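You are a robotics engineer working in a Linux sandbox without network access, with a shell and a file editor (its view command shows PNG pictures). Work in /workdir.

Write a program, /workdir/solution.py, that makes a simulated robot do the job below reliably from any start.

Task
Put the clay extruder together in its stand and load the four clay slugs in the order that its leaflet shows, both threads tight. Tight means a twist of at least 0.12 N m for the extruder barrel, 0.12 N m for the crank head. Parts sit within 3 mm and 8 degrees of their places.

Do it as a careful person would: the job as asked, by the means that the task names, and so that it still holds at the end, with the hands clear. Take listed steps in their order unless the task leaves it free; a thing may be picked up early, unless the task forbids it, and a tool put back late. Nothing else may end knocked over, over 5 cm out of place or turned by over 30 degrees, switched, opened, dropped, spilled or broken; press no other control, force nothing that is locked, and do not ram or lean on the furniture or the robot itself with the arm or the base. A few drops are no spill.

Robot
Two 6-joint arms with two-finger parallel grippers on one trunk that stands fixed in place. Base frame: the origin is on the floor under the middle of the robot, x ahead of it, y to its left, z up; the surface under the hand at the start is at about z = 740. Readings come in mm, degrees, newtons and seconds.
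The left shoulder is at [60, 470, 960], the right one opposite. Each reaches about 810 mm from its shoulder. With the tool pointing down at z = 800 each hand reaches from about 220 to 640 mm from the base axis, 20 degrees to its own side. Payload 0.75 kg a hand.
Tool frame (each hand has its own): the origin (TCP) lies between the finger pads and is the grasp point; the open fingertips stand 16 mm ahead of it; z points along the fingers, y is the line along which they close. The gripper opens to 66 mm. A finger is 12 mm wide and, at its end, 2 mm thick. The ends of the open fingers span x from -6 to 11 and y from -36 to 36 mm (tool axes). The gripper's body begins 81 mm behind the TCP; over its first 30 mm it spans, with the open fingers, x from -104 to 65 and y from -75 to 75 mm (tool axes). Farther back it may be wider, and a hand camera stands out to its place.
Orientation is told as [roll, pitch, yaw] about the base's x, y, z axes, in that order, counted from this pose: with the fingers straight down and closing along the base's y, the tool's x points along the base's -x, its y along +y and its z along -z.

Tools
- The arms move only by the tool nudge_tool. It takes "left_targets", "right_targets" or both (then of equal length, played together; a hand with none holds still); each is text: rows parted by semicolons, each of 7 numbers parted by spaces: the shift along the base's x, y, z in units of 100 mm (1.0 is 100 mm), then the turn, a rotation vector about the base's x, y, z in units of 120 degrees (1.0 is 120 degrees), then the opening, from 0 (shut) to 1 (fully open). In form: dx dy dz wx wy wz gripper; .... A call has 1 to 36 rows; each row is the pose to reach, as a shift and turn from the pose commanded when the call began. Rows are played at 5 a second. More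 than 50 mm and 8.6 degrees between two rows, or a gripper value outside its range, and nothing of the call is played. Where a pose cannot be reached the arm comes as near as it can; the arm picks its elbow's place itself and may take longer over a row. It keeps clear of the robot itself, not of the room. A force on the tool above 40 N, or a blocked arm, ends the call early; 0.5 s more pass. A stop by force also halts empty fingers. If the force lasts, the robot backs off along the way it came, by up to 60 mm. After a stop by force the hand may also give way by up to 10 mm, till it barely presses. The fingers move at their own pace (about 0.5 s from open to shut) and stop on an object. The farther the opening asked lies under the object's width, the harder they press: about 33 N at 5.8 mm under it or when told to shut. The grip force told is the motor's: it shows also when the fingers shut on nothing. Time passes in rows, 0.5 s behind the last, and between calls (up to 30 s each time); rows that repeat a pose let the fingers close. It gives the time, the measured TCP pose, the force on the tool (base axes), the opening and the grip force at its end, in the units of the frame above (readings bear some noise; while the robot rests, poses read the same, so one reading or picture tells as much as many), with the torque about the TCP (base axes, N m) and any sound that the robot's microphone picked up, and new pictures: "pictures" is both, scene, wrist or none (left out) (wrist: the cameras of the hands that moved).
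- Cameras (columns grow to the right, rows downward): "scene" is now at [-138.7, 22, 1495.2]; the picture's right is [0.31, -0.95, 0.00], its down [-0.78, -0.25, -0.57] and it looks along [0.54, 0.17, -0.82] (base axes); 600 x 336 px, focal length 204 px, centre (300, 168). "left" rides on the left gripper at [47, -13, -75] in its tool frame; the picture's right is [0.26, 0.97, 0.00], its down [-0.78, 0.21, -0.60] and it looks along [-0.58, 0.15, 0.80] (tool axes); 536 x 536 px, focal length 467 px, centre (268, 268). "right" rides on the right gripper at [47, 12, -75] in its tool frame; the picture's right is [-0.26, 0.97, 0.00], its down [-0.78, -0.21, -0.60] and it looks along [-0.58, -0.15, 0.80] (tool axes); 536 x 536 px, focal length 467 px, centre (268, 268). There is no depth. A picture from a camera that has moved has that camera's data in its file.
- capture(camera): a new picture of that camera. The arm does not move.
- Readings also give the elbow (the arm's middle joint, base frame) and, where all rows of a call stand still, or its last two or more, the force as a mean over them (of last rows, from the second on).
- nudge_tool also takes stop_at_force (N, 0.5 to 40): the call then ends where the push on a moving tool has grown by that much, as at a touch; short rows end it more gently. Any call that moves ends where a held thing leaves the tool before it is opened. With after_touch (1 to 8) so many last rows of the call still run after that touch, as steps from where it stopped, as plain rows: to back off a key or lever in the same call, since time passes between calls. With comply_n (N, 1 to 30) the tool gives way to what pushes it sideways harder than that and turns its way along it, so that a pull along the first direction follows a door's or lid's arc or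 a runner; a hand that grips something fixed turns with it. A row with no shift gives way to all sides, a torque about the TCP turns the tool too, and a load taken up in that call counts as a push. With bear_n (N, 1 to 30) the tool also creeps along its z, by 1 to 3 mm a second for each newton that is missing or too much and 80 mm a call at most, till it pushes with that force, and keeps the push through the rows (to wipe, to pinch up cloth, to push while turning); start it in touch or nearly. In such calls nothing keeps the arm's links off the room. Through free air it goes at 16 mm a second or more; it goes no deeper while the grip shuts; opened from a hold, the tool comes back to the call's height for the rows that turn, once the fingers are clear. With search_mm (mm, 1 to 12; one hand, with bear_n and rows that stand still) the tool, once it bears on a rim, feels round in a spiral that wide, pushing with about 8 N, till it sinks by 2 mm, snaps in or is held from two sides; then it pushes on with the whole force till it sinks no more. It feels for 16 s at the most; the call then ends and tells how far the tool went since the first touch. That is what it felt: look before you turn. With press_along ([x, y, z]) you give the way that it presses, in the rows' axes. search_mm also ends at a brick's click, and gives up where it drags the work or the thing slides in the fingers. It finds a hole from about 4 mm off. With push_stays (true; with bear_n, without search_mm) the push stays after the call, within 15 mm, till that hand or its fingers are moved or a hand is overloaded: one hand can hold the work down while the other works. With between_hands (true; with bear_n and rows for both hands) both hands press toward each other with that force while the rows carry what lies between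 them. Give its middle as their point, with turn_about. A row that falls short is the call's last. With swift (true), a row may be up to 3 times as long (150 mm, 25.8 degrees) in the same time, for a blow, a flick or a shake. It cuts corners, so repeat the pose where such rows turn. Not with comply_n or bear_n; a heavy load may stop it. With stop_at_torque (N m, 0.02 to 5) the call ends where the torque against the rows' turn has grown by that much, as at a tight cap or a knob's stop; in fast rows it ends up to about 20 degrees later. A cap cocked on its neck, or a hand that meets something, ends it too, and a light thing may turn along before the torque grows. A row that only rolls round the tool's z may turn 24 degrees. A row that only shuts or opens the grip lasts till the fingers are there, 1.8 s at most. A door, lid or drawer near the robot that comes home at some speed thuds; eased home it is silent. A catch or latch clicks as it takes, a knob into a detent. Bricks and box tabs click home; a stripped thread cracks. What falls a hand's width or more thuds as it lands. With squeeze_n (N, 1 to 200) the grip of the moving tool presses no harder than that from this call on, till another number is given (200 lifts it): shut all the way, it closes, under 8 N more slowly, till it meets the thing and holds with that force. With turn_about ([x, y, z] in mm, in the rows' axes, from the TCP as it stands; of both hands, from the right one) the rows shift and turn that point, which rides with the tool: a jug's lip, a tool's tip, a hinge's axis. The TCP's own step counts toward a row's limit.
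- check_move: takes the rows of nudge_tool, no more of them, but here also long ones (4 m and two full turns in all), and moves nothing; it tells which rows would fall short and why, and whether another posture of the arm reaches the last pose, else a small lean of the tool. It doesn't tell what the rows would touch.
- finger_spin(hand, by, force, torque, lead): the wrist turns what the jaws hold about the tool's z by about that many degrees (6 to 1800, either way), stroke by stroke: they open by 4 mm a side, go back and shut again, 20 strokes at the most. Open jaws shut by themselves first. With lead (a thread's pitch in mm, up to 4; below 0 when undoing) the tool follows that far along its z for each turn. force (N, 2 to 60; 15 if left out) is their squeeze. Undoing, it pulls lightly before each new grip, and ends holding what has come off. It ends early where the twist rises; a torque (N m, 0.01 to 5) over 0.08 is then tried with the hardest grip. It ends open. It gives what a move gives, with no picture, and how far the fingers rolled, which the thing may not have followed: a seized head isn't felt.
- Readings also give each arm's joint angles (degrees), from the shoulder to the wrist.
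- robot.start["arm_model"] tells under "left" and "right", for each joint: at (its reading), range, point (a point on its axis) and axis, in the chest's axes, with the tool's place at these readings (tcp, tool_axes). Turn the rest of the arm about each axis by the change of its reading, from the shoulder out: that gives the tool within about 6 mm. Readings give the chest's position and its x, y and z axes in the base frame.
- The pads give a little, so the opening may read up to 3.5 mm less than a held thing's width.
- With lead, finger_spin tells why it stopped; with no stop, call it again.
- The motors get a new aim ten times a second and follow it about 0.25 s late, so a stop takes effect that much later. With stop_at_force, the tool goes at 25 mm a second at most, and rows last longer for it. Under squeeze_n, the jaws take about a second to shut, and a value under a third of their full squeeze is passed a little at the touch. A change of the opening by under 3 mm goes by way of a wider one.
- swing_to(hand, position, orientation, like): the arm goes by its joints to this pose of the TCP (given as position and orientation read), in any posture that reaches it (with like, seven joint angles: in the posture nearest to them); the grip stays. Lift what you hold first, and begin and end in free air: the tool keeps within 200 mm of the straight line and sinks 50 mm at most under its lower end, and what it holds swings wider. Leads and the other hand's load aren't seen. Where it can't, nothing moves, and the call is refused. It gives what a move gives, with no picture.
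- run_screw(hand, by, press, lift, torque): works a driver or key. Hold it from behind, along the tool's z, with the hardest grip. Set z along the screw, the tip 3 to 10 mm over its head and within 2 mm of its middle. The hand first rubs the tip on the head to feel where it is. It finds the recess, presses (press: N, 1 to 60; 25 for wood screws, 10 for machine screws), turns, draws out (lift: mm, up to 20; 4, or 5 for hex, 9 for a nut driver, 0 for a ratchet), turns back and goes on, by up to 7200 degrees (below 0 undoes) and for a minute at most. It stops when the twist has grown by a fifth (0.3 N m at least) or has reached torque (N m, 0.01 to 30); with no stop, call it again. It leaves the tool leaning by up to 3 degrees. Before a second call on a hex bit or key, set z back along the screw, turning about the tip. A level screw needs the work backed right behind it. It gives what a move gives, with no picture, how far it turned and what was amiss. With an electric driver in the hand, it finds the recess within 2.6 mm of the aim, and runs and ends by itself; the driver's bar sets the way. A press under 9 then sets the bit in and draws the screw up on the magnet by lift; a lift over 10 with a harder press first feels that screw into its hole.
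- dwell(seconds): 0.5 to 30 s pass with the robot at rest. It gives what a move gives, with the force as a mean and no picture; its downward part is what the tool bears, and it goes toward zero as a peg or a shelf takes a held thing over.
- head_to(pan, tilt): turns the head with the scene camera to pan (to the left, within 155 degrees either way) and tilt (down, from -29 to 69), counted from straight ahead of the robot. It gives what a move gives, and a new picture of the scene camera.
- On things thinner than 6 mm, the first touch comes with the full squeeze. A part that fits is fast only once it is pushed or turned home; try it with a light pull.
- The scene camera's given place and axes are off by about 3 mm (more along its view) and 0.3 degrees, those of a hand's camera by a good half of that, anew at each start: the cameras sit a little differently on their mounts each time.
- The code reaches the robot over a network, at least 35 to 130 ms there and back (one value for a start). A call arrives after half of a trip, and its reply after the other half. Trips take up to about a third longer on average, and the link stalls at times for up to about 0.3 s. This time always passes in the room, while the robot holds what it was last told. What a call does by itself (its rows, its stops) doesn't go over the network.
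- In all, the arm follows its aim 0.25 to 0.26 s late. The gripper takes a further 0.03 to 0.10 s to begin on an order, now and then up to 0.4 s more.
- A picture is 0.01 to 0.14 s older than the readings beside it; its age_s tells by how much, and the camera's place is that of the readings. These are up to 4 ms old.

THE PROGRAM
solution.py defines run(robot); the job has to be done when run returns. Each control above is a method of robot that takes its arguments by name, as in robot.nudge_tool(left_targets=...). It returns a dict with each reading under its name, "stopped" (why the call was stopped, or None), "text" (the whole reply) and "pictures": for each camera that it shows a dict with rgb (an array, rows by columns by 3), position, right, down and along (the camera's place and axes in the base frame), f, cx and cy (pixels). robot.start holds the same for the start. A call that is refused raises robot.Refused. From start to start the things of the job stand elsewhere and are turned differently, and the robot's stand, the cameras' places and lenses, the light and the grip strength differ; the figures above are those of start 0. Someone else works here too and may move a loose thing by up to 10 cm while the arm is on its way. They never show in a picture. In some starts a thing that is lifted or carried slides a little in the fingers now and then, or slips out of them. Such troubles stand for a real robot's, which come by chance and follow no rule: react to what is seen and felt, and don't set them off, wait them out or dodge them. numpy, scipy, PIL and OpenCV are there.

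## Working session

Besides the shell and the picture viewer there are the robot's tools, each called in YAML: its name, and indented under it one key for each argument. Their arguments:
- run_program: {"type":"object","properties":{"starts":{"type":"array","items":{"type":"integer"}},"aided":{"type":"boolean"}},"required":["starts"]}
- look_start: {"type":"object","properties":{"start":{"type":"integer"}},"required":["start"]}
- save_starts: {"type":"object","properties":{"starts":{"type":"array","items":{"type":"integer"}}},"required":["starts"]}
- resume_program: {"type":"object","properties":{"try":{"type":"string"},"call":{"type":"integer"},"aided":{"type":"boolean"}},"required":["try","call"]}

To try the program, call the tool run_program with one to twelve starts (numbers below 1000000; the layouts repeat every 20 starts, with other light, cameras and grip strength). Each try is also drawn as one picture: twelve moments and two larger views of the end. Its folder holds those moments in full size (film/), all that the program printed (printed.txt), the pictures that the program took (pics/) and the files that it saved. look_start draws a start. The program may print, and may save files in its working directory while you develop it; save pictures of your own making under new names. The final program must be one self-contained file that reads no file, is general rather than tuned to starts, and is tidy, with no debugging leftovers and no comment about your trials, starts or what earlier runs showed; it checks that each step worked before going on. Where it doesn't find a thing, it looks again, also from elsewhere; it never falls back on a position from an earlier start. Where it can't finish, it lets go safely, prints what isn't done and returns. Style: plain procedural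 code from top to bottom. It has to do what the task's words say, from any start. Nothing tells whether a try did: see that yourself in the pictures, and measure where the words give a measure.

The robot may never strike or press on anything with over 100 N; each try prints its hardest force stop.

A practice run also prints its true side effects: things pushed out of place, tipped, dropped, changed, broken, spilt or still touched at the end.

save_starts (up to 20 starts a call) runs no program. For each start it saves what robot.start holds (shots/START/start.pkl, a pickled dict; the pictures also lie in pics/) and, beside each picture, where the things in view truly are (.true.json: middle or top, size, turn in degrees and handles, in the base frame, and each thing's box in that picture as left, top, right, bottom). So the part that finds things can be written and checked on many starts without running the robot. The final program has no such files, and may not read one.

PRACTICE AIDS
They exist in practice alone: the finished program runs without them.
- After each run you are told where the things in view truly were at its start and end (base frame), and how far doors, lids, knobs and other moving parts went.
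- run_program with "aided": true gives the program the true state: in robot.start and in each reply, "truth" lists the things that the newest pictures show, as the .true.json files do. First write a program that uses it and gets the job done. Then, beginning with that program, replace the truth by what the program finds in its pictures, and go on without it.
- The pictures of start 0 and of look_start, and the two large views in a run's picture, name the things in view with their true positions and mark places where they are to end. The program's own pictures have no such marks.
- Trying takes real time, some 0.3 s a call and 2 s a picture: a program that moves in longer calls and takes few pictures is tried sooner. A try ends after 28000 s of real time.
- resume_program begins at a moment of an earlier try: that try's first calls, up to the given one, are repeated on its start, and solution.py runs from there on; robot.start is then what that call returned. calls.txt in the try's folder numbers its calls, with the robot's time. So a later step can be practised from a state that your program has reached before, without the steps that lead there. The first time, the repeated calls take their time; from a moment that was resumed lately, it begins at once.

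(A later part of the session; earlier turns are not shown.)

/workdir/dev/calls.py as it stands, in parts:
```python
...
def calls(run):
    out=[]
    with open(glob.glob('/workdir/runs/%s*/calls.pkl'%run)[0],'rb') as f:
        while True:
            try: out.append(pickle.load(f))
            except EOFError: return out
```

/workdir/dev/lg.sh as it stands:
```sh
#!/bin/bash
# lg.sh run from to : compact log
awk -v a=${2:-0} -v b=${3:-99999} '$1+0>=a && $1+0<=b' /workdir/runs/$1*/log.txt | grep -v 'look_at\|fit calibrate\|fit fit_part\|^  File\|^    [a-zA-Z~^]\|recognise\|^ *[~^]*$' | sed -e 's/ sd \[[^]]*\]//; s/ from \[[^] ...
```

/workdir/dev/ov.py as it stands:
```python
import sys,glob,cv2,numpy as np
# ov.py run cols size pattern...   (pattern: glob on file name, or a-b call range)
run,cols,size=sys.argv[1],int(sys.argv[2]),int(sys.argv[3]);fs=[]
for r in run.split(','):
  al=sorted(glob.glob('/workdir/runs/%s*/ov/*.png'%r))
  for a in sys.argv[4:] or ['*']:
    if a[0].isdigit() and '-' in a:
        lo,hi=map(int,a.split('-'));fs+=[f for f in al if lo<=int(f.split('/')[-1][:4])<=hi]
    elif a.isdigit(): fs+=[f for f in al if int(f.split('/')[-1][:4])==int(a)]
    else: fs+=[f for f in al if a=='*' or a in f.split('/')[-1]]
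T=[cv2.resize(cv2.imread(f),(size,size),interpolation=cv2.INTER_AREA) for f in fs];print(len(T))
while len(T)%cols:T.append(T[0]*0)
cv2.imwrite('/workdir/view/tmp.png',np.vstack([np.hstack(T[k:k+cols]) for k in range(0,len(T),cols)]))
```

```bash
cd /workdir; W=230 dev/lg.sh 018_start0 | awk '$1>=60' | grep -v "  fit \|travel" | cut -c1-230 | head -120
```

```text
 62 160.5 down 0:-0.3,-2.1,1.0 0:0.0,-2.5,0.4 0.5:-0.7,-2.8,-1.7 0.5:-0.7,-2.8,-1.6 1:-0.5,-3.1,-1.7 2:-0.7,-2.8,-1.7 4:-0.6,-3.0,-1.8
 62 160.5 lower_into left R[-1.3 -1.3 -89.3] [422.6 -11.5 796.] 3.79 4.00 -> 1.81
 64 162.9 fingers 66.0 -> 65.9 0.1
 65 164.7 rise 33 [-1.9 -1.1 33.2]
 66 165.5 CHECKPOINT die
 66 165.5 locate die
 70 176.1 plan die -> {arm=right tilt=4 pick_yaw=-31.49 put_yaw=51.50 comfort=9.33}
 70 176.1 pick right die -31.49 4
 73 183.4 steer 2.5 4 -1.8,-2.3,-10.6/0.2 0.1,-0.2,1.2/0.2 
 74 184.7 steer 1.1 1.3 0.6,-0.5,-6.8/0.2 0.7,-0.1,-1.1/0.1 
 75 186.9 fingers 0 -> 23.7 12.5
 76 188.5 rise 25 [0.6 0.4 24.8]
 77 189.2 fit measure_load share 1.00 n 77 p [3.7 -0. 14.4] r [-48. -169.8 1.]
 77 189.2 put_in right die 51.50
 79 196.4 fit measure_load share 0.95 n 77 p [3.6 -0. 14.7] r [-48.1 -170.4 0.7]
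 79 196.4 fit measure_mouth share 0.90 n 658 p [424.8 -10.7 801.2] r [-0.1 0.1 0.4]
 79 196.4 measure_mouth -> (R[-0.1 0.1 1.] [424.7 -10.8 801.5])
 79 196.4 fingertip_room right -> -1.85
 80 198.7 steer 2 3 -0.9,-11.2,-2.5/0.7 0.3,1.7,1.4/0.1 
 83 202.5 steer 0.7 1.5 0.3,1.7,-4.3/0.1 -1.0,-0.2,0.2/0.4 -0.5,1.3,0.2/0.2 -0.0,0.2,0.1/0.1 
 83 202.5 down 
 83 202.5 lower_into right R[-0.1 0.2 51.5] [424.7 -10.8 801.5] -3.35 4.00 -> -3.27
 85 204.9 fingers 66.0 -> 65.5 0.1
 86 206.8 rise 29.3 [0.4 0.4 31.]
 87 207.7 CHECKPOINT barrel
 87 207.7 locate barrel
 91 219.5 plan barrel -> {arm=right tilt=8 pick_yaw=42.60 put_yaw=51.50 comfort=9.89}
 91 219.5 pick right barrel 42.60 8
 94 227.9 steer 2.5 4 9.2,7.3,-74.0/0.1 0.2,1.0,1.1/0.3 
 97 231.6 steer 1.1 1.3 1.0,1.7,-6.8/0.3 0.3,-1.0,-1.3/0.3 0.0,-1.2,0.3/0.2 0.2,-0.4,0.1/0.1 
 98 232.8 fingers 0 -> 24.7 32.6
 99 234.4 rise 25 [1.5 -0.4 29.9]
 100 235.2 fit measure_load share 0.77 n 314 p [2.8 0.1 11.1] r [62.7 -161.4 -3.5]
 100 235.2 put_in right barrel 51.50
 102 240.6 fit measure_load share 0.75 n 312 p [2.8 0.1 11.1] r [62.8 -161.3 -3.6]
 102 240.6 fit measure_mouth share 0.95 n 491 p [424.6 -10.6 800.7] r [0. -0.6 0.]
 102 240.6 measure_mouth -> (R[0. -0.6 0.4] [424.6 -10.6 800.9])
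 103 242.9 steer 2 3 -1.6,-12.3,-8.0/0.5 -1.3,-0.3,-2.2/0.5 
 104 244.1 steer 0.7 1.5 -1.2,-0.3,-8.2/0.5 0.4,-0.5,-0.5/0.1 
 109 251.8 down 0:-1.0,-0.7,-0.7 0:0.3,0.3,-3.9 0:0.2,0.2,-3.9 0.5:0.4,0.3,-3.9 1:0.5,0.2,-4.0
 109 251.8 lower_into right R[-0.2 -0.5 51.5] [424.6 -10.6 800.9] 6.00 1.00 -> 4.03
 111 254.2 fingers 66.0 -> 65.6 0.0
 112 257.3 rise 86 [-0.5 0.2 88.]
 113 258.1 CHECKPOINT barrel_in
 113 258.1 screw barrel
 113 258.1 plan_strokes barrel -> (right 0 (-101.50 204.50))
 116 268.7 steer 2.5 4 -2.0,0.8,-43.7/2.4 0.2,-1.2,-3.1/0.2 
 120 273.5 steer 1.1 1.3 0.2,-1.2,-11.1/0.2 -0.6,-0.2,-3.8/0.3 0.3,1.6,3.5/0.3 0.9,0.5,5.8/0.3 -0.3,-0.6,-0.1/0.2 
 121 274.7 fingers 0 -> 28.8 32.9
 121 274.7 grip tcp [424.7 -10.7 861.5] yaw -155.4 F [3. 3.8 0.1] T 0.01 op 28.8
 123 290.7 stroke 306 tcp [424.6 -12.2 860.3] yaw -101.2 F [-3.4 -3.8 2.8] T 0.02 op 28.8
 125 293.3 fingers 66.0 -> 65.8 0.1
 126 296.4 rise 86 [-1. -0.6 81.6]
 130 312.0 steer 2.5 4 1.4,0.5,-48.0/2.2 1.2,1.2,2.5/0.3 
 131 313.2 steer 1.1 1.3 1.2,1.2,-5.5/0.3 -0.2,-0.4,-0.7/0.4 
 132 314.4 fingers 0 -> 28.0 33.0
 132 314.4 grip tcp [425.1 -10.3 862.7] yaw -155.7 F [-2.1 -0.3 0.1] T -0.01 op 28.0
 134 334.0 stroke 306 tcp [424.6 -11.1 858.8] yaw -101.5 F [-18.5 -23.6 -0.1] T 0.06 op 26.8
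 136 336.5 fingers 66.0 -> 65.8 0.1
 137 339.5 rise 86 [0.2 -0.7 90.4]
 141 355.2 steer 2.5 4 1.6,-0.1,-47.5/2.1 0.1,0.4,3.8/0.2 
 144 358.9 steer 1.1 1.3 0.1,0.4,-4.2/0.2 -0.0,-0.3,1.7/0.3 1.0,0.7,-0.4/0.2 -0.3,-0.1,0.1/0.2 
 145 360.2 fingers 0 -> 27.5 32.6
 145 360.2 grip tcp [425.9 -11. 859.2] yaw -155.6 F [19.6 25.2 1.7] T -0.03 op 27.5
 147 380.2 stroke 306 tcp [425.3 -10.2 857.4] yaw -101.2 F [1.6 1.6 6.5] T 0.04 op 26.6
 149 382.6 fingers 66.0 -> 65.8 0.1
 150 385.6 rise 86 [0.6 0.7 95.4]
 156 403.7 steer 2.5 4 -0.4,1.2,-52.9/2.4 -1.6,-0.5,-7.4/0.6 1.3,0.6,4.1/0.5 -0.2,0.1,-2.1/0.4 
 162 411.2 steer 1.1 1.3 -0.2,0.1,-10.1/0.4 -0.8,-0.4,4.8/0.3 1.6,2.0,8.1/0.5 0.6,0.9,2.8/0.2 1.6,1.7,1.0/0.4 0.2,0.5,-3.5/0.2 1.6,1.4,2.5/0.6 
 163 412.4 fingers 0 -> 28.4 32.4
 163 412.4 grip tcp [423.8 -11.7 856.1] yaw -155.4 F [5. 6.5 -0.3] T 0.02 op 28.4
 164 419.2 STOP nudge_tool stopped in row 21 (right hand): the torque grew by the amount asked; the commanded pose is now the measured one
 164 419.2 TEXT nudge_tool stopped in row 21 (right hand): the torque grew by the amount asked; the commanded pose is now the measured one
 165 420.0 stroke 306 tcp [424.4 -11.9 858.] yaw -247.3 F [-13.9 -19.4 0.1] T 0.01 op 27.8
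 166 421.4 still tcp [424.4 -11.8 858.4] yaw -247.3 F [-14.7 -18.2 -4.3] T 0.0 op 27.8
 167 423.4 proof tcp [424.3 -12.2 856.1] yaw -250.2 F [4. 4.2 -1.9] T 0.05 op 27.8
 168 425.4 proof tcp [424.4 -12.6 855.7] yaw -253.3 F [-3.5 -4.6 -1.9] T 0.05 op 26.7
 170 427.9 fingers 66.0 -> 65.8 0.1
 171 431.1 rise 86 [0.2 0.7 83.2]
 174 436.1 CHECKPOINT purple
 174 436.1 locate purple
 178 446.5 plan purple -> {arm=right tilt=8 pick_yaw=44.91 put_yaw=51.50 comfort=10.00}
 178 446.5 pick right purple 44.91 8
 181 452.1 steer 2.5 4 1.9,1.4,-13.6/0.2 0.9,0.8,0.5/0.2 
 182 453.3 steer 1.1 1.3 1.7,1.6,-7.5/0.2 0.7,0.6,-0.8/0.2 
 183 455.7 fingers 0 -> 17.6 10.3
 184 457.3 rise 25 [1.1 1.8 27.1]
 185 458.1 fit measure_load share 0.99 n 86 p [1.6 -0.4 16.4] r [66. -160.5 -4.2]
 185 458.1 put_in right purple 51.50
 187 464.2 fit measure_load share 1.00 n 87 p [1.3 -0.4 16.7] r [65. -158.1 -5.7]
 187 464.2 fit measure_mouth share 0.91 n 337 p [424.5 -10.8 878.3] r [-0.2 0.4 0.9]
 187 464.2 measure_mouth -> (R[-0.2 0.4 1.] [424.4 -10.7 878.6])
 187 464.2 fingertip_room right -> 7.39
 188 466.5 steer 2 3 -7.5,-8.4,-13.4/1.3 -0.7,-0.1,2.1/0.1 
 193 472.5 steer 0.7 1.5 -0.7,-0.1,-3.9/0.1 0.2,0.3,-4.1/0.2 0.1,0.4,2.7/0.1 0.6,1.1,3.1/0.3 0.5,0.8,0.0/0.3 0.1,0.1,-0.6/0.1 
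 196 477.7 down 0:0.7,1.2,3.1 0.5:0.3,-0.5,-1.5 0.5:-1.3,-0.3,-7.5
 196 477.7 lower_into right R[0. 0.5 51.5] [424.4 -10.7 878.6] 5.89 4.00 -> 7.52
 198 480.3 fingers 66.0 -> 65.4 0.1
 199 482.1 rise 32 [0.3 0.8 38.]
 200 482.9 CHECKPOINT white
 200 482.9 locate white
 204 494.1 plan white -> {arm=left tilt=12 pick_yaw=-8.00 put_yaw=-52.72 comfort=9.56}
 204 494.1 pick left white -8.00 12
 206 498.6 pick TROUBLE the white is no longer where it was
 206 498.6 Traceback (most recent call last):
<run_path>.Trouble: the white is no longer where it was
```

```bash
cd /workdir; awk '$1>=200' runs/018_start0/log.txt | cut -c1-220 | head -50; python3 dev/ov.py 018_start0 5 300 170-210
```

```text
 200  482.9 CHECKPOINT white
 200  482.9 locate  white
 201  488.1   travel right 5s miss [-0.2  0.3 -1.3]
 202  489.2 look_at  left [370.  128.  747.5]
 203  493.3   travel left 4s miss [-1.5 -0.3 -2.9]
 204  494.1   fit fit_part share 0.76 n 30 p [ 565.8 -200.4  741.7] r [ 0. -0. -0.] sd [2.8 3.7 2.1 0.5 0.5 0. ] from [ 548. -178.  740.]
 204  494.1   fit fit_part share 0.93 n 55 p [367.3 128.6 737.1] r [0.1 0.  0. ] sd [0.9 0.7 1.9 0.5 0.5 0. ] from [368. 128. 740.]
 204  494.1   fit fit_part share 0.83 n 29 p [ 581.6 -221.   740.7] r [-0.  0. -0.] sd [3.  3.8 2.  0.5 0.5 0. ] from [ 572. -214.  740.]
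 204  494.1   recognise   white -> (R[0.1 0.  0. ] [367.3 128.6 737.1])
 204  494.1   plan  white -> {arm=left tilt=12 pick_yaw=-8.00 put_yaw=-52.72 comfort=9.56}
 204  494.1 pick  left white -8.00 12
 205  497.8   travel left 4s miss [-1.1 -0.1 -0.8]
 206  498.6   fit fit_part share 0.05 n 135 p [359.9 128.7 736.6] r [0. 0. 0.] sd [0.8 0.3 1.2 0.5 0.5 0. ] from [367.3 128.6 737.1]
 206  498.6 pick TROUBLE the white is no longer where it was
 206  498.6 Traceback (most recent call last):
  File "solution.py", line 1225, in run
    try: body(W)
         ~~~~^^^
  File "solution.py", line 1259, in run
    pick(job,arm,name,c['pick_yaw'],c['tilt'])
    ~~~~^^^^^^^^^^^^^^^^^^^^^^^^^^^^^^^^^^^^^^
  File "solution.py", line 1191, in g
    try: r=f(*a,**k)
           ~^^^^^^^^
  File "solution.py", line 965, in pick
    raise Trouble(f"the {name} is no longer where it was")
<run_path>.Trouble: the white is no longer where it was
11
```

View /workdir/view/tmp.png

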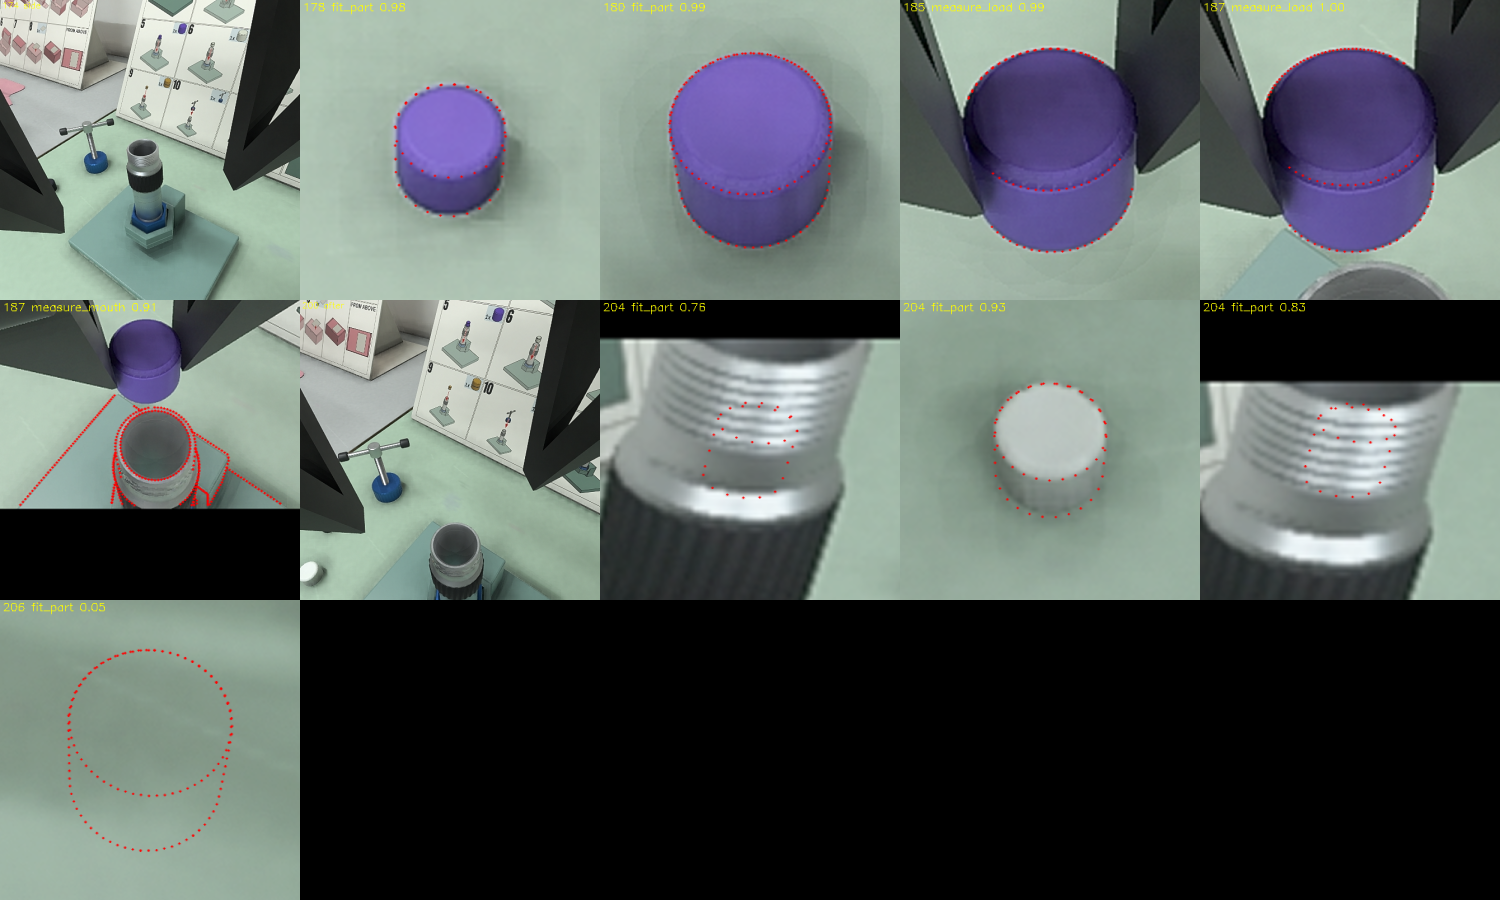

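```bash
cd /workdir; grep -l finger_spin runs/*/calls.txt; grep -h finger_spin runs/*/calls.txt | cut -c1-300 | head -20; grep -h "finger_spin" runs/*/log.txt | cut -c1-400 | head
```

```text
(no output)
```

```bash
cd /workdir; W=200 dev/lg.sh 018_start3 | grep -A60 "CHECKPOINT barrel_in" | grep -v "travel\| fit " | head -60; echo; W=200 dev/lg.sh 018_start2 | grep -A40 "CHECKPOINT barrel_in" | head -30
```

```text
 115 256.4 CHECKPOINT barrel_in
 115 256.4 screw barrel
 115 256.4 plan_strokes barrel -> (right 20 (-15.95 112.05))
 118 264.6 steer 2.5 4 -7.0,12.3,-44.5/1.8 -0.8,0.3,-0.3/0.5 
 120 267.0 steer 1.1 1.3 -1.9,2.9,-7.8/0.5 0.6,1.2,-0.4/0.2 -0.1,0.4,-0.0/0.3 
 121 268.2 fingers 0 -> 28.7 34.0
 121 268.2 grip tcp [474.6 -13.6 862.] yaw -248.0 F [-7. -6.9 0.] T -0.09 op 28.7
 122 275.1 stroke 128 tcp [470.5 -9.7 860.4] yaw -15.6 F [10.2 15.2 8.9] T 0.09 op 28.7
 124 277.4 fingers 66.0 -> 65.8 0.0
 125 280.5 rise 86 [-0.8 0.9 80.4]
 128 290.0 steer 2.5 4 -6.0,15.2,-44.5/1.3 -0.3,0.5,-0.5/0.4 
 130 292.6 steer 1.1 1.3 -1.3,3.0,-8.0/0.4 0.3,0.4,-2.2/0.3 -0.2,0.7,-1.2/0.3 
 131 293.8 fingers 0 -> 26.7 32.4
 131 293.8 grip tcp [474.8 -12.8 864.5] yaw -247.8 F [7.6 6.4 3.2] T 0.01 op 26.7
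 132 303.5 stroke 128 tcp [470. -8.7 862.9] yaw -15.7 F [-5.5 -6. 6.2] T 0.06 op 26.9
 134 305.9 fingers 66.0 -> 65.6 0.0
 135 309.0 rise 86 [-0.4 0.4 79.3]
 139 319.9 steer 2.5 4 -5.4,14.9,-42.4/1.3 -0.9,0.4,-5.9/0.7 -0.1,0.3,-3.4/0.4 
 143 325.0 steer 1.1 1.3 -1.1,2.8,-10.9/0.4 1.2,0.6,3.2/0.3 0.3,-0.0,3.6/0.2 0.3,0.4,1.7/0.2 0.7,-0.1,-0.0/0.2 
 144 326.2 fingers 0 -> 26.7 33.3
 144 326.2 grip tcp [474.7 -12.8 862.1] yaw -248.0 F [-19.8 -18.2 -0.1] T -0.07 op 26.7
 145 334.6 stroke 128 tcp [471. -9.5 859.9] yaw -15.9 F [10.5 13.6 8.8] T -0.06 op 26.7
 147 337.2 fingers 66.0 -> 65.6 0.0
 148 340.2 rise 86 [-0.2 0.9 83.4]
 151 349.6 steer 2.5 4 -5.9,14.9,-42.7/1.1 0.0,0.5,-2.2/0.5 
 156 355.6 steer 1.1 1.3 -1.0,3.1,-9.7/0.5 -1.0,0.7,1.6/0.2 -0.0,0.4,-2.0/0.3 -0.3,0.0,1.3/0.1 0.0,0.0,2.2/0.2 -0.1,0.4,0.7/0.3 
 157 357.3 fingers 0 -> 26.8 33.1
 157 357.3 grip tcp [474.5 -13.5 859.5] yaw -248.1 F [25.5 20.7 3.9] T 0.12 op 26.8
 158 369.4 stroke 128 tcp [469.4 -9.6 858.1] yaw -15.8 F [9.8 15.4 10.6] T -0.09 op 26.7
 160 371.7 fingers 66.0 -> 66.1 0.1
 161 374.7 rise 86 [-1.5 0.2 82.5]
 164 384.6 steer 2.5 4 -5.6,15.2,-45.3/1.5 -1.4,1.0,-2.2/0.5 
 166 387.0 steer 1.1 1.3 -2.4,3.6,-9.7/0.5 -0.1,1.2,2.0/0.4 0.2,0.7,0.9/0.3 
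 167 388.1 fingers 0 -> 26.8 32.9
 167 388.1 grip tcp [474.6 -14.1 859.3] yaw -248.2 F [-4. -4. 0.1] T -0.02 op 26.8
 168 397.8 stroke 128 tcp [468.9 -9.1 857.4] yaw -16.1 F [16.9 25.8 11.4] T -0.19 op 26.6
 170 400.2 fingers 66.0 -> 65.7 0.0
 171 403.2 rise 86 [-1.7 0.9 86.7]
 174 412.1 steer 2.5 4 -6.0,15.3,-42.5/1.3 -0.3,1.4,0.5/0.3 
 180 419.2 steer 1.1 1.3 -1.3,3.9,-7.1/0.3 -0.5,-0.7,-1.9/0.5 1.6,1.2,1.1/0.2 -0.7,0.0,-3.0/0.5 -0.3,-0.3,1.5/0.3 0.5,0.2,4.0/0.2 0.5,0.3,3.1/0.2 
 181 420.4 fingers 0 -> 26.8 32.2
 181 420.4 grip tcp [473.7 -13. 856.1] yaw -247.9 F [-14. -12.5 0.1] T -0.1 op 26.8
 182 426.9 stroke 128 tcp [470.1 -9.6 854.5] yaw -15.9 F [-2.4 -3.8 4.6] T 0.16 op 26.8
 184 429.4 fingers 66.0 -> 65.7 0.2
 185 432.4 rise 86 [-1. 0.5 82.7]
 188 441.9 steer 2.5 4 -6.3,13.8,-41.8/1.3 -1.2,0.8,-1.7/0.7 
 192 446.9 steer 1.1 1.3 -2.2,3.4,-9.2/0.7 0.6,1.3,-0.6/0.2 1.5,0.0,2.3/0.3 0.2,0.6,3.4/0.2 -0.1,0.0,-0.8/0.3 
 193 448.6 fingers 0 -> 26.8 32.6
 193 448.6 grip tcp [474.5 -13.4 859.2] yaw -248.1 F [23.9 21.9 5.] T 0.09 op 26.8
 194 459.0 stroke 128 tcp [470.2 -9.3 858.4] yaw -15.8 F [-14.1 -19.4 1.1] T 0.2 op 26.7
 196 461.4 fingers 66.0 -> 65.8 0.1
 197 464.4 rise 86 [-0.6 0.2 79.1]
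 200 474.1 steer 2.5 4 -5.8,15.7,-44.5/0.5 -0.0,1.2,1.1/0.2 

 119 256.2 CHECKPOINT barrel_in
 119 256.2 screw barrel
 119 256.2 plan_strokes barrel -> (left 0 (-196.03 109.97))
 120 262.7 travel right 6s miss [1.3 0.9 -0.5]
 121 268.0 travel left 5s miss [0.2 0.5 -5.1]
 123 271.5 steer 2.5 4 -0.2,1.3,-47.9/0.6 0.7,-1.5,2.9/0.6 
 127 276.5 steer 1.1 1.3 0.7,-1.5,-5.1/0.6 0.6,-1.9,3.4/0.3 -0.6,-0.5,-1.9/0.3 -0.2,-1.1,2.4/0.1 -0.8,-0.5,-0.2/0.2 
 128 277.7 fingers 0 -> 26.6 31.3
 128 277.7 grip tcp [471.4 87.5 862.1] yaw -250.0 F [2. -2.7 0.5] T -0.02 op 26.6
 130 297.9 stroke 306 tcp [470.5 86.6 860.] yaw -195.8 F [1.5 -1.9 4.5] T 0.02 op 26.6
 132 300.4 fingers 66.0 -> 65.8 0.1
 133 303.5 rise 86 [0.5 -0.6 83.9]
 135 315.8 travel left 12s miss [-0.3 -1.5 0.1]
 137 319.1 steer 2.5 4 -0.0,-1.3,-46.1/0.3 0.0,-0.7,-0.8/0.2 
 138 320.5 steer 1.1 1.3 0.0,-0.7,-8.8/0.2 -0.1,-0.5,0.8/0.2 
 139 321.7 fingers 0 -> 26.9 31.4
 139 321.7 grip tcp [471.2 87.4 860.1] yaw -249.9 F [5.4 -4.7 0.] T 0.0 op 26.9
 140 326.6 STOP nudge_tool stopped in row 16 (left hand): the torque grew by the amount asked; the commanded pose is now the measured one
 140 326.6 TEXT nudge_tool stopped in row 16 (left hand): the torque grew by the amount asked; the commanded pose is now the measured one
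 141 327.5 stroke 306 tcp [470.7 86.4 860.4] yaw 41.7 F [7. -9.5 1.2] T 0.0 op 26.9
 142 328.9 still tcp [470.6 86.5 860.] yaw 41.7 F [10.5 -11.2 0.5] T 0.0 op 26.9
 143 331.0 proof tcp [470.4 86.8 858.9] yaw 38.9 F [9.4 -11.1 10.3] T 0.06 op 26.9
 144 333.1 proof tcp [470.5 86.8 858.8] yaw 36.3 F [14. -13.3 13.5] T 0.08 op 26.9
 146 335.6 fingers 66.0 -> 65.6 0.1
 147 338.8 rise 86 [-0.1 0.2 86.6]
 148 343.1 TEXT nudge_tool right hand out of reach, approached as far as the arm can: row 17 (row 17: the arm would meet the other arm; short by 4.0 mm and 0.0 degrees)
 149 344.0 Traceback (most recent call last):
 _move(job,arm,poses,*a,**k)
<run_path>.Trouble: the right arm was stopped: out of reach
```

```bash
cd /workdir; W=200 dev/lg.sh 018_start3 200 250 | grep -v "travel" | head -50; python3 - <<'E'
import pickle,numpy as np
np.set_printoptions(precision=2,suppress=True,linewidth=200)
def load(f):
    f=open(f,'rb');o=[]
    while 1:
        try:o.append(pickle.load(f))
        except EOFError:return o
for r in('3',):
    for c in load('runs/018_start%s/calls.pkl'%r):
        if c['n']>120 and 26<c['op']<30: print(c['n'],c['rows'],'Tz',c['T'][2],'Ttool %.2f'%(np.array(c['T'])@c['read'][0][:,2]),'dq',c['qc']-c['qr'],'q',c['qr'].round(0))
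E
```

```text
 200 474.1 steer 2.5 4 -5.8,15.7,-44.5/0.5 -0.0,1.2,1.1/0.2 
 203 477.7 steer 1.1 1.3 -1.0,3.7,-6.4/0.2 -0.2,0.3,-3.8/0.5 0.7,0.8,1.5/0.2 -0.2,0.0,-0.7/0.3 
 204 478.9 fingers 0 -> 26.9 33.1
 204 478.9 grip tcp [474.6 -13. 858.9] yaw -248.0 F [23.8 20.7 4.5] T 0.12 op 26.9
 205 489.0 stroke 128 tcp [470.9 -9.9 857.9] yaw -15.9 F [-6.5 -7.9 5.2] T 0.1 op 26.9
 207 491.3 fingers 66.0 -> 65.8 0.1
 208 494.3 rise 86 [-1.2 1. 85.1]
 211 504.0 steer 2.5 4 -6.5,15.4,-44.8/0.5 -0.2,1.4,0.4/0.3 
 213 506.3 steer 1.1 1.3 -1.2,3.9,-7.1/0.3 0.1,0.9,1.8/0.3 0.2,0.3,0.2/0.4 
 214 508.0 fingers 0 -> 26.7 32.9
 214 508.0 grip tcp [474.4 -13.4 858.7] yaw -247.9 F [0.5 -0.1 0.2] T 0.03 op 26.7
 215 511.7 STOP nudge_tool stopped in row 13 (right hand): the held thing left the tool; the commanded pose is now the measured one
 215 511.7 TEXT nudge_tool stopped in row 13 (right hand): the held thing left the tool; the commanded pose is now the measured one
 216 512.5 stroke 128 tcp [468.1 -15.9 850.3] yaw 61.9 F [-12.9 -12.9 -3.9] T 0.02 op 0.2
 217 513.8 still tcp [468.6 -15.7 851.] yaw 61.9 F [-10.3 -11. -3.] T -0.02 op 0.2
 218 515.8 proof tcp [465.6 -17.8 845.2] yaw 58.7 F [11.8 11.5 -0.4] T 0.02 op 0.2
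 219 517.8 proof tcp [462.5 -19.1 838.8] yaw 55.6 F [1.5 0.5 -1.8] T -0.03 op 0.2
 221 520.4 fingers 66.0 -> 66.1 0.0
 222 523.4 rise 86 [0.6 0.7 84.]
 225 527.1 CHECKPOINT purple
 225 527.1 locate purple
 229 536.9 plan purple -> {arm=left tilt=20 pick_yaw=4.98 put_yaw=-49.17 comfort=9.44}
 229 536.9 pick left purple 4.98 20
 232 543.4 steer 2.5 4 7.6,2.0,-11.5/0.2 -0.4,0.2,-0.6/0.2 
 233 544.6 steer 1.1 1.3 2.3,0.4,-8.1/0.2 -0.1,0.6,-0.6/0.2 
 234 547.2 fingers 0 -> 17.8 9.7
 235 548.8 rise 25 [-1.3 0.1 24.3]
 236 549.6 fit measure_load share 0.99 n 94 p [2.6 0.4 15.9] r [6.8 -161.3 -0.7]
 236 549.6 put_in left purple -49.17
 238 556.7 fit measure_load share 1.00 n 94 p [2.7 0.4 15.9] r [6.9 -161.3 -0.4]
 238 556.7 fit measure_mouth share 0.28 n 206 p [473.6 -10.1 871.6] r [-0.1 -0.6 0.2]
 238 556.7 measure_mouth TROUBLE the extruder doesn't show as it should
 238 556.7 put_in TROUBLE the extruder doesn't show as it should
 238 556.7 Traceback (most recent call last):
121 2 Tz -0.09 Ttool 0.01 dq [ 0.07 -1.82 -0.01  0.15 -0.44 -0.05] q [ 42. -18.  20.  16.  83. -76.]
122 29 Tz 0.09 Ttool -0.08 dq [-0.09 -0.17 -0.44  0.24  0.4   0.03] q [ 54. -18.  20. -21.  82.  67.]
123 3 Tz -0.16 Ttool -0.07 dq [ 0.04 -1.62 -0.38  0.02 -0.16  0.06] q [ 54. -19.  21. -21.  82.  67.]
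131 2 Tz 0.01 Ttool 0.01 dq [ 0.07 -1.27 -0.45  0.1  -0.06  0.12] q [ 42. -18.  20.  16.  83. -76.]
132 29 Tz 0.06 Ttool -0.01 dq [-0.23 -0.25 -0.11  0.38 -0.03 -0.13] q [ 55. -17.  17. -22.  84.  67.]
133 3 Tz -0.19 Ttool -0.04 dq [ 0.06 -1.36 -0.72  0.03  0.06 -0.03] q [ 55. -18.  18. -22.  84.  67.]
144 2 Tz -0.07 Ttool -0.03 dq [ 0.09 -1.37 -0.67  0.01 -0.02  0.06] q [ 42. -18.  19.  16.  83. -76.]
145 29 Tz -0.06 Ttool -0.04 dq [-0.08 -0.21 -0.43  0.23  0.26 -0.1 ] q [ 55. -17.  19. -21.  83.  67.]
146 3 Tz 0.11 Ttool -0.01 dq [-0.02 -0.74 -1.68  0.07  0.49 -0.05] q [ 55. -18.  20. -22.  82.  67.]
157 2 Tz 0.12 Ttool -0.02 dq [ 0.12 -1.37 -1.11  0.18  0.57  0.12] q [ 42. -19.  21.  16.  82. -77.]
158 29 Tz -0.09 Ttool -0.00 dq [-0.12  0.15 -1.14  0.24  0.78 -0.27] q [ 55. -18.  20. -21.  83.  67.]
159 3 Tz 0.15 Ttool 0.03 dq [ 0.1  -1.72 -0.06  0.06 -0.24  0.09] q [ 55. -18.  20. -21.  82.  67.]
167 2 Tz -0.02 Ttool -0.01 dq [ 0.17 -1.19 -1.46  0.11  0.64  0.15] q [ 42. -19.  21.  16.  82. -76.]
168 29 Tz -0.19 Ttool 0.05 dq [-0.25 -0.18 -0.65  0.31  0.51 -0.25] q [ 55. -18.  20. -21.  82.  68.]
169 3 Tz -0.12 Ttool -0.07 dq [ 0.13 -1.11 -1.57 -0.02  0.75  0.11] q [ 55. -19.  22. -21.  81.  68.]
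181 2 Tz -0.1 Ttool -0.04 dq [ 0.01 -1.8  -0.7   0.25  0.2   0.18] q [ 42. -18.  20.  16.  82. -77.]
182 29 Tz 0.16 Ttool -0.02 dq [-0.05 -0.71  0.31  0.28 -0.15  0.04] q [ 55. -18.  20. -21.  82.  67.]
183 3 Tz 0.07 Ttool 0.03 dq [ 0.   -1.5  -0.76  0.11  0.13 -0.21] q [ 55. -18.  21. -21.  82.  68.]
193 2 Tz 0.09 Ttool 0.03 dq [ 0.12 -1.09 -1.47  0.02  0.74  0.15] q [ 42. -19.  21.  16.  82. -77.]
194 29 Tz 0.2 Ttool 0.01 dq [-0.14 -0.06 -0.55  0.3   0.44 -0.01] q [ 55. -18.  19. -22.  83.  67.]
195 3 Tz -0.17 Ttool -0.06 dq [ 0.07 -1.23 -1.25  0.03  0.5   0.05] q [ 55. -18.  20. -22.  82.  67.]
204 2 Tz 0.12 Ttool 0.02 dq [ 0.1  -1.23 -1.07 -0.01  0.34  0.34] q [ 42. -18.  21.  16.  82. -77.]
205 29 Tz 0.1 Ttool -0.06 dq [-0.06  0.13 -0.89  0.38  0.47 -0.04] q [ 55. -18.  20. -22.  83.  67.]
206 3 Tz 0.13 Ttool 0.04 dq [ 0.09 -0.92 -1.54 -0.07  0.47 -0.21] q [ 55. -19.  21. -22.  81.  68.]
214 2 Tz 0.03 Ttool 0.02 dq [ 0.1  -1.46 -0.78  0.09  0.11  0.2 ] q [ 42. -18.  21.  16.  82. -77.]
```

```bash
cd /workdir; cat > dev/an18.py <<'E'
import pickle,numpy as np,sys,glob
np.set_printoptions(precision=2,suppress=True,linewidth=200)
exec(open('dev/src/00_head.py').read())
def load(f):
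    f=open(f,'rb');o=[]
    while 1:
        try:o.append(pickle.load(f))
        except EOFError:return o
for d in sorted(glob.glob('runs/%s*'%sys.argv[1])):
  C=load(d+'/calls.pkl')
  for side,sy in(('left',470),('right',-470)):
    L=[c for c in C if c['side']==side];rows=[]
    for a,c in zip(L,L[1:]):
        if c['rows']<3 or c['rows']==36 or c['op']<36 or c['stopped']: continue
        R,p=c['aim'];lever=np.linalg.norm((p-100*R[:,2]-[60,sy,0])[:2])/1000
        r=c['qc']+[0,3.26*lever-.16,.33,0,0,0]-c['qr'];dq=c['qr']-a['qr']
        if np.linalg.norm(c['read'][1]-a['read'][1])>60: continue
        rows.append(np.r_[r,dq,lever,c['qr'][2]])
    rows=np.array(rows)
    if len(rows)<8: continue
    print(d,side,len(rows))
    for j in range(5):
        m=abs(rows[:,6+j])>.1;A=np.c_[np.ones(m.sum()),np.sign(rows[m,6+j])];x=np.linalg.lstsq(A,rows[m,j],rcond=None)[0]
        print('   j',j,'n',m.sum(),'bias,df',x,'sd %.2f -> %.2f'%(rows[m,j].std(),(rows[m,j]-A@x).std()),'stuck',(~m).sum())
    if len(sys.argv)>2:
        for r in rows: print(r[[1,7]],r[[2,8]],r[[4,10]],r[12:])
E
python3 dev/an18.py 018; python3 dev/an18.py 018_start0 v | tail -42
```

```text
runs/018_start0 right 33
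   j 0 n 11 bias,df [-0.03 -0.06] sd 0.07 -> 0.04 stuck 22
   j 1 n 28 bias,df [ 0.22 -0.07] sd 0.33 -> 0.32 stuck 5
   j 2 n 28 bias,df [-0.35  0.16] sd 0.77 -> 0.75 stuck 5
   j 3 n 15 bias,df [ 0.02 -0.06] sd 0.11 -> 0.09 stuck 18
   j 4 n 33 bias,df [0.12 0.08] sd 0.47 -> 0.46 stuck 0
runs/018_start11 right 22
   j 0 n 10 bias,df [-0.08 -0.06] sd 0.09 -> 0.08 stuck 12
   j 1 n 17 bias,df [-0.02  0.02] sd 0.25 -> 0.25 stuck 5
   j 2 n 20 bias,df [-0.14  0.08] sd 0.37 -> 0.37 stuck 2
   j 3 n 16 bias,df [-0.   -0.09] sd 0.11 -> 0.06 stuck 6
   j 4 n 20 bias,df [0.03 0.05] sd 0.18 -> 0.17 stuck 2
runs/018_start2 left 13
   j 0 n 4 bias,df [-0.02 -0.05] sd 0.08 -> 0.07 stuck 9
   j 1 n 8 bias,df [0.02 0.05] sd 0.24 -> 0.23 stuck 5
   j 2 n 12 bias,df [-0.12 -0.19] sd 0.34 -> 0.28 stuck 1
   j 3 n 5 bias,df [ 0.08 -0.18] sd 0.15 -> 0.05 stuck 8
   j 4 n 11 bias,df [-0.03 -0.1 ] sd 0.24 -> 0.23 stuck 2
runs/018_start2 right 11
   j 0 n 7 bias,df [ 0.   -0.03] sd 0.08 -> 0.07 stuck 4
   j 1 n 10 bias,df [ 0.11 -0.13] sd 0.19 -> 0.15 stuck 1
   j 2 n 9 bias,df [-0.13 -0.04] sd 0.18 -> 0.17 stuck 2
   j 3 n 10 bias,df [-0.03 -0.02] sd 0.30 -> 0.30 stuck 1
   j 4 n 10 bias,df [ 0.03 -0.11] sd 0.15 -> 0.10 stuck 1
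runs/018_start3 right 58
   j 0 n 30 bias,df [0.06 0.01] sd 0.04 -> 0.04 stuck 28
   j 1 n 52 bias,df [0.3  0.03] sd 0.26 -> 0.26 stuck 6
   j 2 n 53 bias,df [-0.39 -0.16] sd 0.45 -> 0.42 stuck 5
   j 3 n 35 bias,df [ 0.1 -0.1] sd 0.16 -> 0.13 stuck 23
   j 4 n 54 bias,df [ 0.09 -0.05] sd 0.30 -> 0.30 stuck 4
runs/018_start0 right 33
   j 0 n 11 bias,df [-0.03 -0.06] sd 0.07 -> 0.04 stuck 22
   j 1 n 28 bias,df [ 0.22 -0.07] sd 0.33 -> 0.32 stuck 5
   j 2 n 28 bias,df [-0.35  0.16] sd 0.77 -> 0.75 stuck 5
   j 3 n 15 bias,df [ 0.02 -0.06] sd 0.11 -> 0.09 stuck 18
   j 4 n 33 bias,df [0.12 0.08] sd 0.47 -> 0.46 stuck 0
[-0.2   0.89] [0.21 0.92] [-0.15 -1.69] [ 0.5  70.52]
[0.14 0.5 ] [-0.05  0.33] [-0.16 -0.97] [ 0.5  70.85]
[ 0.34 -1.6 ] [-0.34 -2.85] [0.21 4.25] [ 0.58 29.19]
[0.09 0.7 ] [ 0.09 -0.23] [-0.17 -0.88] [ 0.57 45.76]
[-0.01  0.16] [0.09 0.01] [ 0.05 -0.25] [ 0.57 45.77]
[-0.01 -0.01] [ 0.13 -0.04] [-0.11  0.24] [ 0.57 45.73]
[0.83 8.94] [ -1.17 -16.36] [ 0.46 13.59] [ 0.58 18.09]
[-0.19  3.08] [1.02 1.74] [-0.69 -2.66] [ 0.58 19.95]
[ 0.12 -0.36] [0.8 2.1] [-0.63 -1.83] [ 0.58 22.05]
[0.08 0.12] [-0.2   1.16] [-0.06 -0.72] [ 0.58 23.21]
[-0.11  0.22] [-0.53  0.01] [ 0.35 -0.27] [ 0.58 23.22]
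[-0.15 -0.01] [ 0.27 -1.11] [-0.12  0.72] [ 0.58 22.11]
[0.86 4.68] [-1.34 -3.94] [0.63 2.35] [ 0.58 18.65]
[0.33 3.19] [-1.09  3.43] [ 0.46 -4.18] [ 0.58 21.97]
[0.34 0.17] [-0.65  0.58] [ 0.42 -1.27] [ 0.59 22.55]
[-0.04  5.15] [ 0.36 -3.62] [-0.39  2.03] [ 0.58 16.98]
[-0.17  3.24] [-0.34  3.47] [ 0.31 -4.48] [ 0.59 20.7 ]
[ 0.06 -0.27] [-0.66  1.65] [ 0.66 -1.73] [ 0.59 22.35]
[ 0.16 -0.05] [-0.56 -0.3 ] [0.13 0.74] [ 0.59 22.05]
[0.13 0.11] [-0.54 -0.11] [ 0.39 -0.35] [ 0.59 21.94]
[0.73 3.58] [-0.3  -0.33] [-0.06  0.19] [ 0.58 17.12]
[0.16 3.27] [1.16 2.29] [-0.81 -3.7 ] [ 0.59 19.3 ]
[-0.15  0.37] [0.14 1.49] [-0.27 -0.87] [ 0.59 20.79]
[ 0.57 -0.81] [-0.38  0.39] [ 0.14 -0.38] [ 0.59 21.18]
[-0.62  1.48] [ 0.83 -0.05] [-0.27 -0.91] [ 0.59 21.13]
[ 0.24 -1.2 ] [-1.83  2.98] [ 1.22 -1.55] [ 0.59 24.11]
[ 0.39 -0.01] [-1.72 -0.99] [1.14 0.64] [ 0.59 23.12]
[ 0.64 -0.1 ] [-1.75 -0.15] [0.88 0.57] [ 0.59 22.96]
[0.48 0.34] [-0.22 -1.53] [-0.02  0.91] [ 0.59 21.43]
[0.36 0.17] [-0.85  0.82] [ 0.19 -0.49] [ 0.59 22.25]
[0.04 2.05] [-0.12 -0.33] [-0.13 -1.52] [ 0.44 90.91]
[0.31 0.95] [-0.35 -0.09] [ 0.06 -1.16] [ 0.44 90.82]
[ 0.44 -1.13] [ 0.22 -5.13] [-0.34  5.66] [ 0.57 35.74]
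```

```bash
cd /workdir; cat > dev/an18b.py <<'E'
import pickle,numpy as np,sys,glob
np.set_printoptions(precision=2,suppress=True,linewidth=200)
def load(f):
    f=open(f,'rb');o=[]
    while 1:
        try:o.append(pickle.load(f))
        except EOFError:return o
C=load('runs/018_start0/calls.pkl')
for c in C:
    if 150<c['n']<165 or 100<c['n']<112: print(c['n'],c['rows'],'qj',c['qj'],'qr',c['qr'],'qc',c['qc'],'read',c['read'][1],'aim',c['aim'][1])
E
python3 dev/an18b.py
```

```text
101 16 qj [52.4 53.4 44.8 -2.5 75.7 -0.6] qr [ 52.45 -25.44  33.7   -2.45  75.5   -0.53] qc [ 52.16 -27.19  33.51  -2.29  75.08  -0.83] read [429.   -3.6 850.1] aim [434.11  -0.88 869.63]
102 1 qj [52.4 53.3 44.8 -2.4 75.7 -0.6] qr [ 52.45 -25.45  33.69  -2.45  75.51  -0.53] qc [ 52.16 -27.19  33.51  -2.29  75.08  -0.83] read [429.   -3.6 850.2] aim [434.11  -0.88 869.63]
103 4 qj [51.8 49.8 52.8 -2.7 70.4 -0.9] qr [ 51.84 -28.94  41.6   -2.75  70.27  -0.82] qc [ 51.91 -30.61  41.28  -2.7   70.37  -0.96] read [428.4 -15.7 844.4] aim [430.33 -11.85 863.27]
104 3 qj [52.  50.5 53.  -2.7 70.  -1. ] qr [ 51.98 -28.24  41.74  -2.75  69.93  -0.96] qc [ 51.93 -30.14  41.74  -2.68  69.59  -1.01] read [426.7 -15.5 836.7] aim [429.96 -11.79 856.29]
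105 5 qj [51.9 50.5 53.9 -2.7 69.2 -1. ] qr [ 51.92 -28.31  42.69  -2.66  69.05  -0.91] qc [ 51.9  -29.94  42.12  -2.66  68.97  -1.  ] read [426.1 -16.7 832.5] aim [430.19 -11.89 852.46]
106 5 qj [51.9 50.8 53.9 -2.7 68.6 -0.9] qr [ 51.88 -27.88  42.51  -2.66  68.6   -0.94] qc [ 51.89 -29.65  42.38  -2.66  68.41  -0.99] read [427.3 -15.8 829.3] aim [430.29 -11.78 848.27]
107 4 qj [51.9 50.7 54.1 -2.6 68.4 -0.8] qr [ 51.89 -28.    42.75  -2.69  68.39  -0.71] qc [ 51.89 -29.56  42.46  -2.66  68.25  -0.99] read [427.2 -15.9 829.3] aim [430.32 -11.75 847.01]
108 4 qj [51.9 50.8 53.8 -2.6 68.6 -1.2] qr [ 51.87 -27.87  42.49  -2.64  68.61  -1.05] qc [ 51.89 -29.36  42.52  -2.65  68.26  -0.99] read [427.4 -15.8 829.3] aim [429.83 -12.34 844.5 ]
109 4 qj [51.9 50.7 54.  -2.6 68.4 -1.1] qr [ 51.85 -27.95  42.68  -2.64  68.4   -1.06] qc [ 51.89 -29.15  42.59  -2.64  68.28  -0.99] read [427.5 -15.9 829.2] aim [429.33 -12.93 842.  ]
110 3 qj [51.8 50.5 54.5 -2.5 68.1 -1.1] qr [ 51.82 -28.31  43.37  -2.53  67.97  -1.12] qc [ 51.86 -29.65  42.63  -2.63  68.17  -1.08] read [426.9 -16.7 829.2] aim [430.26 -12.15 846.97]
111 2 qj [51.8 50.4 54.7 -2.7 67.8 -1.1] qr [ 51.83 -28.39  43.72  -2.75  67.6   -1.01] qc [ 51.86 -29.65  42.63  -2.63  68.17  -1.08] read [427.2 -17.2 828.3] aim [430.26 -12.15 846.97]
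152 54 qj [  51.5   55.1   28.7   -2.1   94.7 -154.4] qr [  51.54  -23.46   17.12   -2.05   94.88 -154.34] qc [  51.52  -24.46   16.49   -1.89   94.82 -154.54] read [428.6 -17.4 915.6] aim [429.97 -15.11 929.15]
153 1 qj [  51.5   55.1   28.5   -2.1   94.8 -154.4] qr [  51.55  -23.49   17.01   -2.05   95.02 -154.33] qc [  51.52  -24.46   16.49   -1.89   94.82 -154.54] read [428.4 -17.4 916.4] aim [429.97 -15.11 929.15]
154 8 qj [  51.5   58.5   30.7   -1.9   91.2 -154.6] qr [  51.48  -20.21   19.3    -1.8    91.32 -154.55] qc [  51.6   -21.8    20.13   -1.89   90.51 -154.45] read [429.5 -15.9 871. ] aim [430.22 -13.46 882.95]
155 3 qj [  51.7   58.7   32.3   -2.    90.3 -154.3] qr [  51.69  -19.84   20.79   -1.99   90.45 -154.31] qc [  51.65  -21.74   20.6    -1.92   90.18 -154.41] read [426.6 -17.1 859.5] aim [429.61 -13.62 879.86]
156 3 qj [  51.6   58.1   32.3   -2.    90.1 -154.4] qr [  51.59  -20.65   21.18   -1.93   90.07 -154.3 ] qc [  51.61  -21.82   20.47   -1.88   90.2  -154.47] read [428.1 -16.6 865.7] aim [430.08 -13.4  881.42]
157 3 qj [  51.6   59.5   32.6   -1.9   89.1 -154.7] qr [  51.57  -19.17   21.13   -1.9    89.16 -154.69] qc [  51.62  -21.54   21.63   -1.86   88.89 -154.53] read [428.6 -16.1 850.8] aim [430.11 -13.17 872.46]
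158 3 qj [  51.6   58.2   35.6   -1.9   87.4 -154.3] qr [  51.6   -20.37   24.11   -1.9    87.62 -154.21] qc [  51.63  -21.88   21.94   -1.85   88.84 -154.44] read [426.2 -18.6 847.5] aim [429.75 -13.38 874.26]
159 3 qj [  51.6   58.3   34.5   -1.9   88.2 -154.7] qr [  51.58  -20.38   23.12   -1.86   88.25 -154.65] qc [  51.63  -21.74   21.06   -1.85   89.4  -154.54] read [427.2 -17.4 852.8] aim [430.28 -12.69 877.43]
160 3 qj [  51.6   58.2   34.3   -1.8   88.8 -154.4] qr [  51.59  -20.48   22.96   -1.81   88.82 -154.36] qc [  51.64  -21.59   20.88   -1.86   89.7  -154.46] read [426.2 -18.2 854.6] aim [429.85 -13.18 876.87]
161 3 qj [  51.6   58.5   33.    -1.9   89.5 -154.6] qr [  51.61  -20.13   21.43   -1.94   89.74 -154.57] qc [  51.64  -21.4    20.88   -1.89   89.72 -154.5 ] read [427.6 -17.  859.1] aim [429.71 -13.49 874.96]
162 3 qj [  51.6   58.7   33.7   -1.8   89.1 -154.6] qr [  51.62  -19.96   22.25   -1.82   89.24 -154.55] qc [  51.64  -21.36   21.07   -1.86   89.43 -154.45] read [426.2 -17.9 853.1] aim [429.83 -13.24 873.46]
163 2 qj [  51.6   58.6   33.7   -1.9   89.1 -154.6] qr [  51.61  -20.1    22.46   -1.86   89.08 -154.55] qc [  51.64  -21.36   21.07   -1.86   89.43 -154.45] read [426.4 -18.  853.4] aim [429.83 -13.24 873.46]
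```

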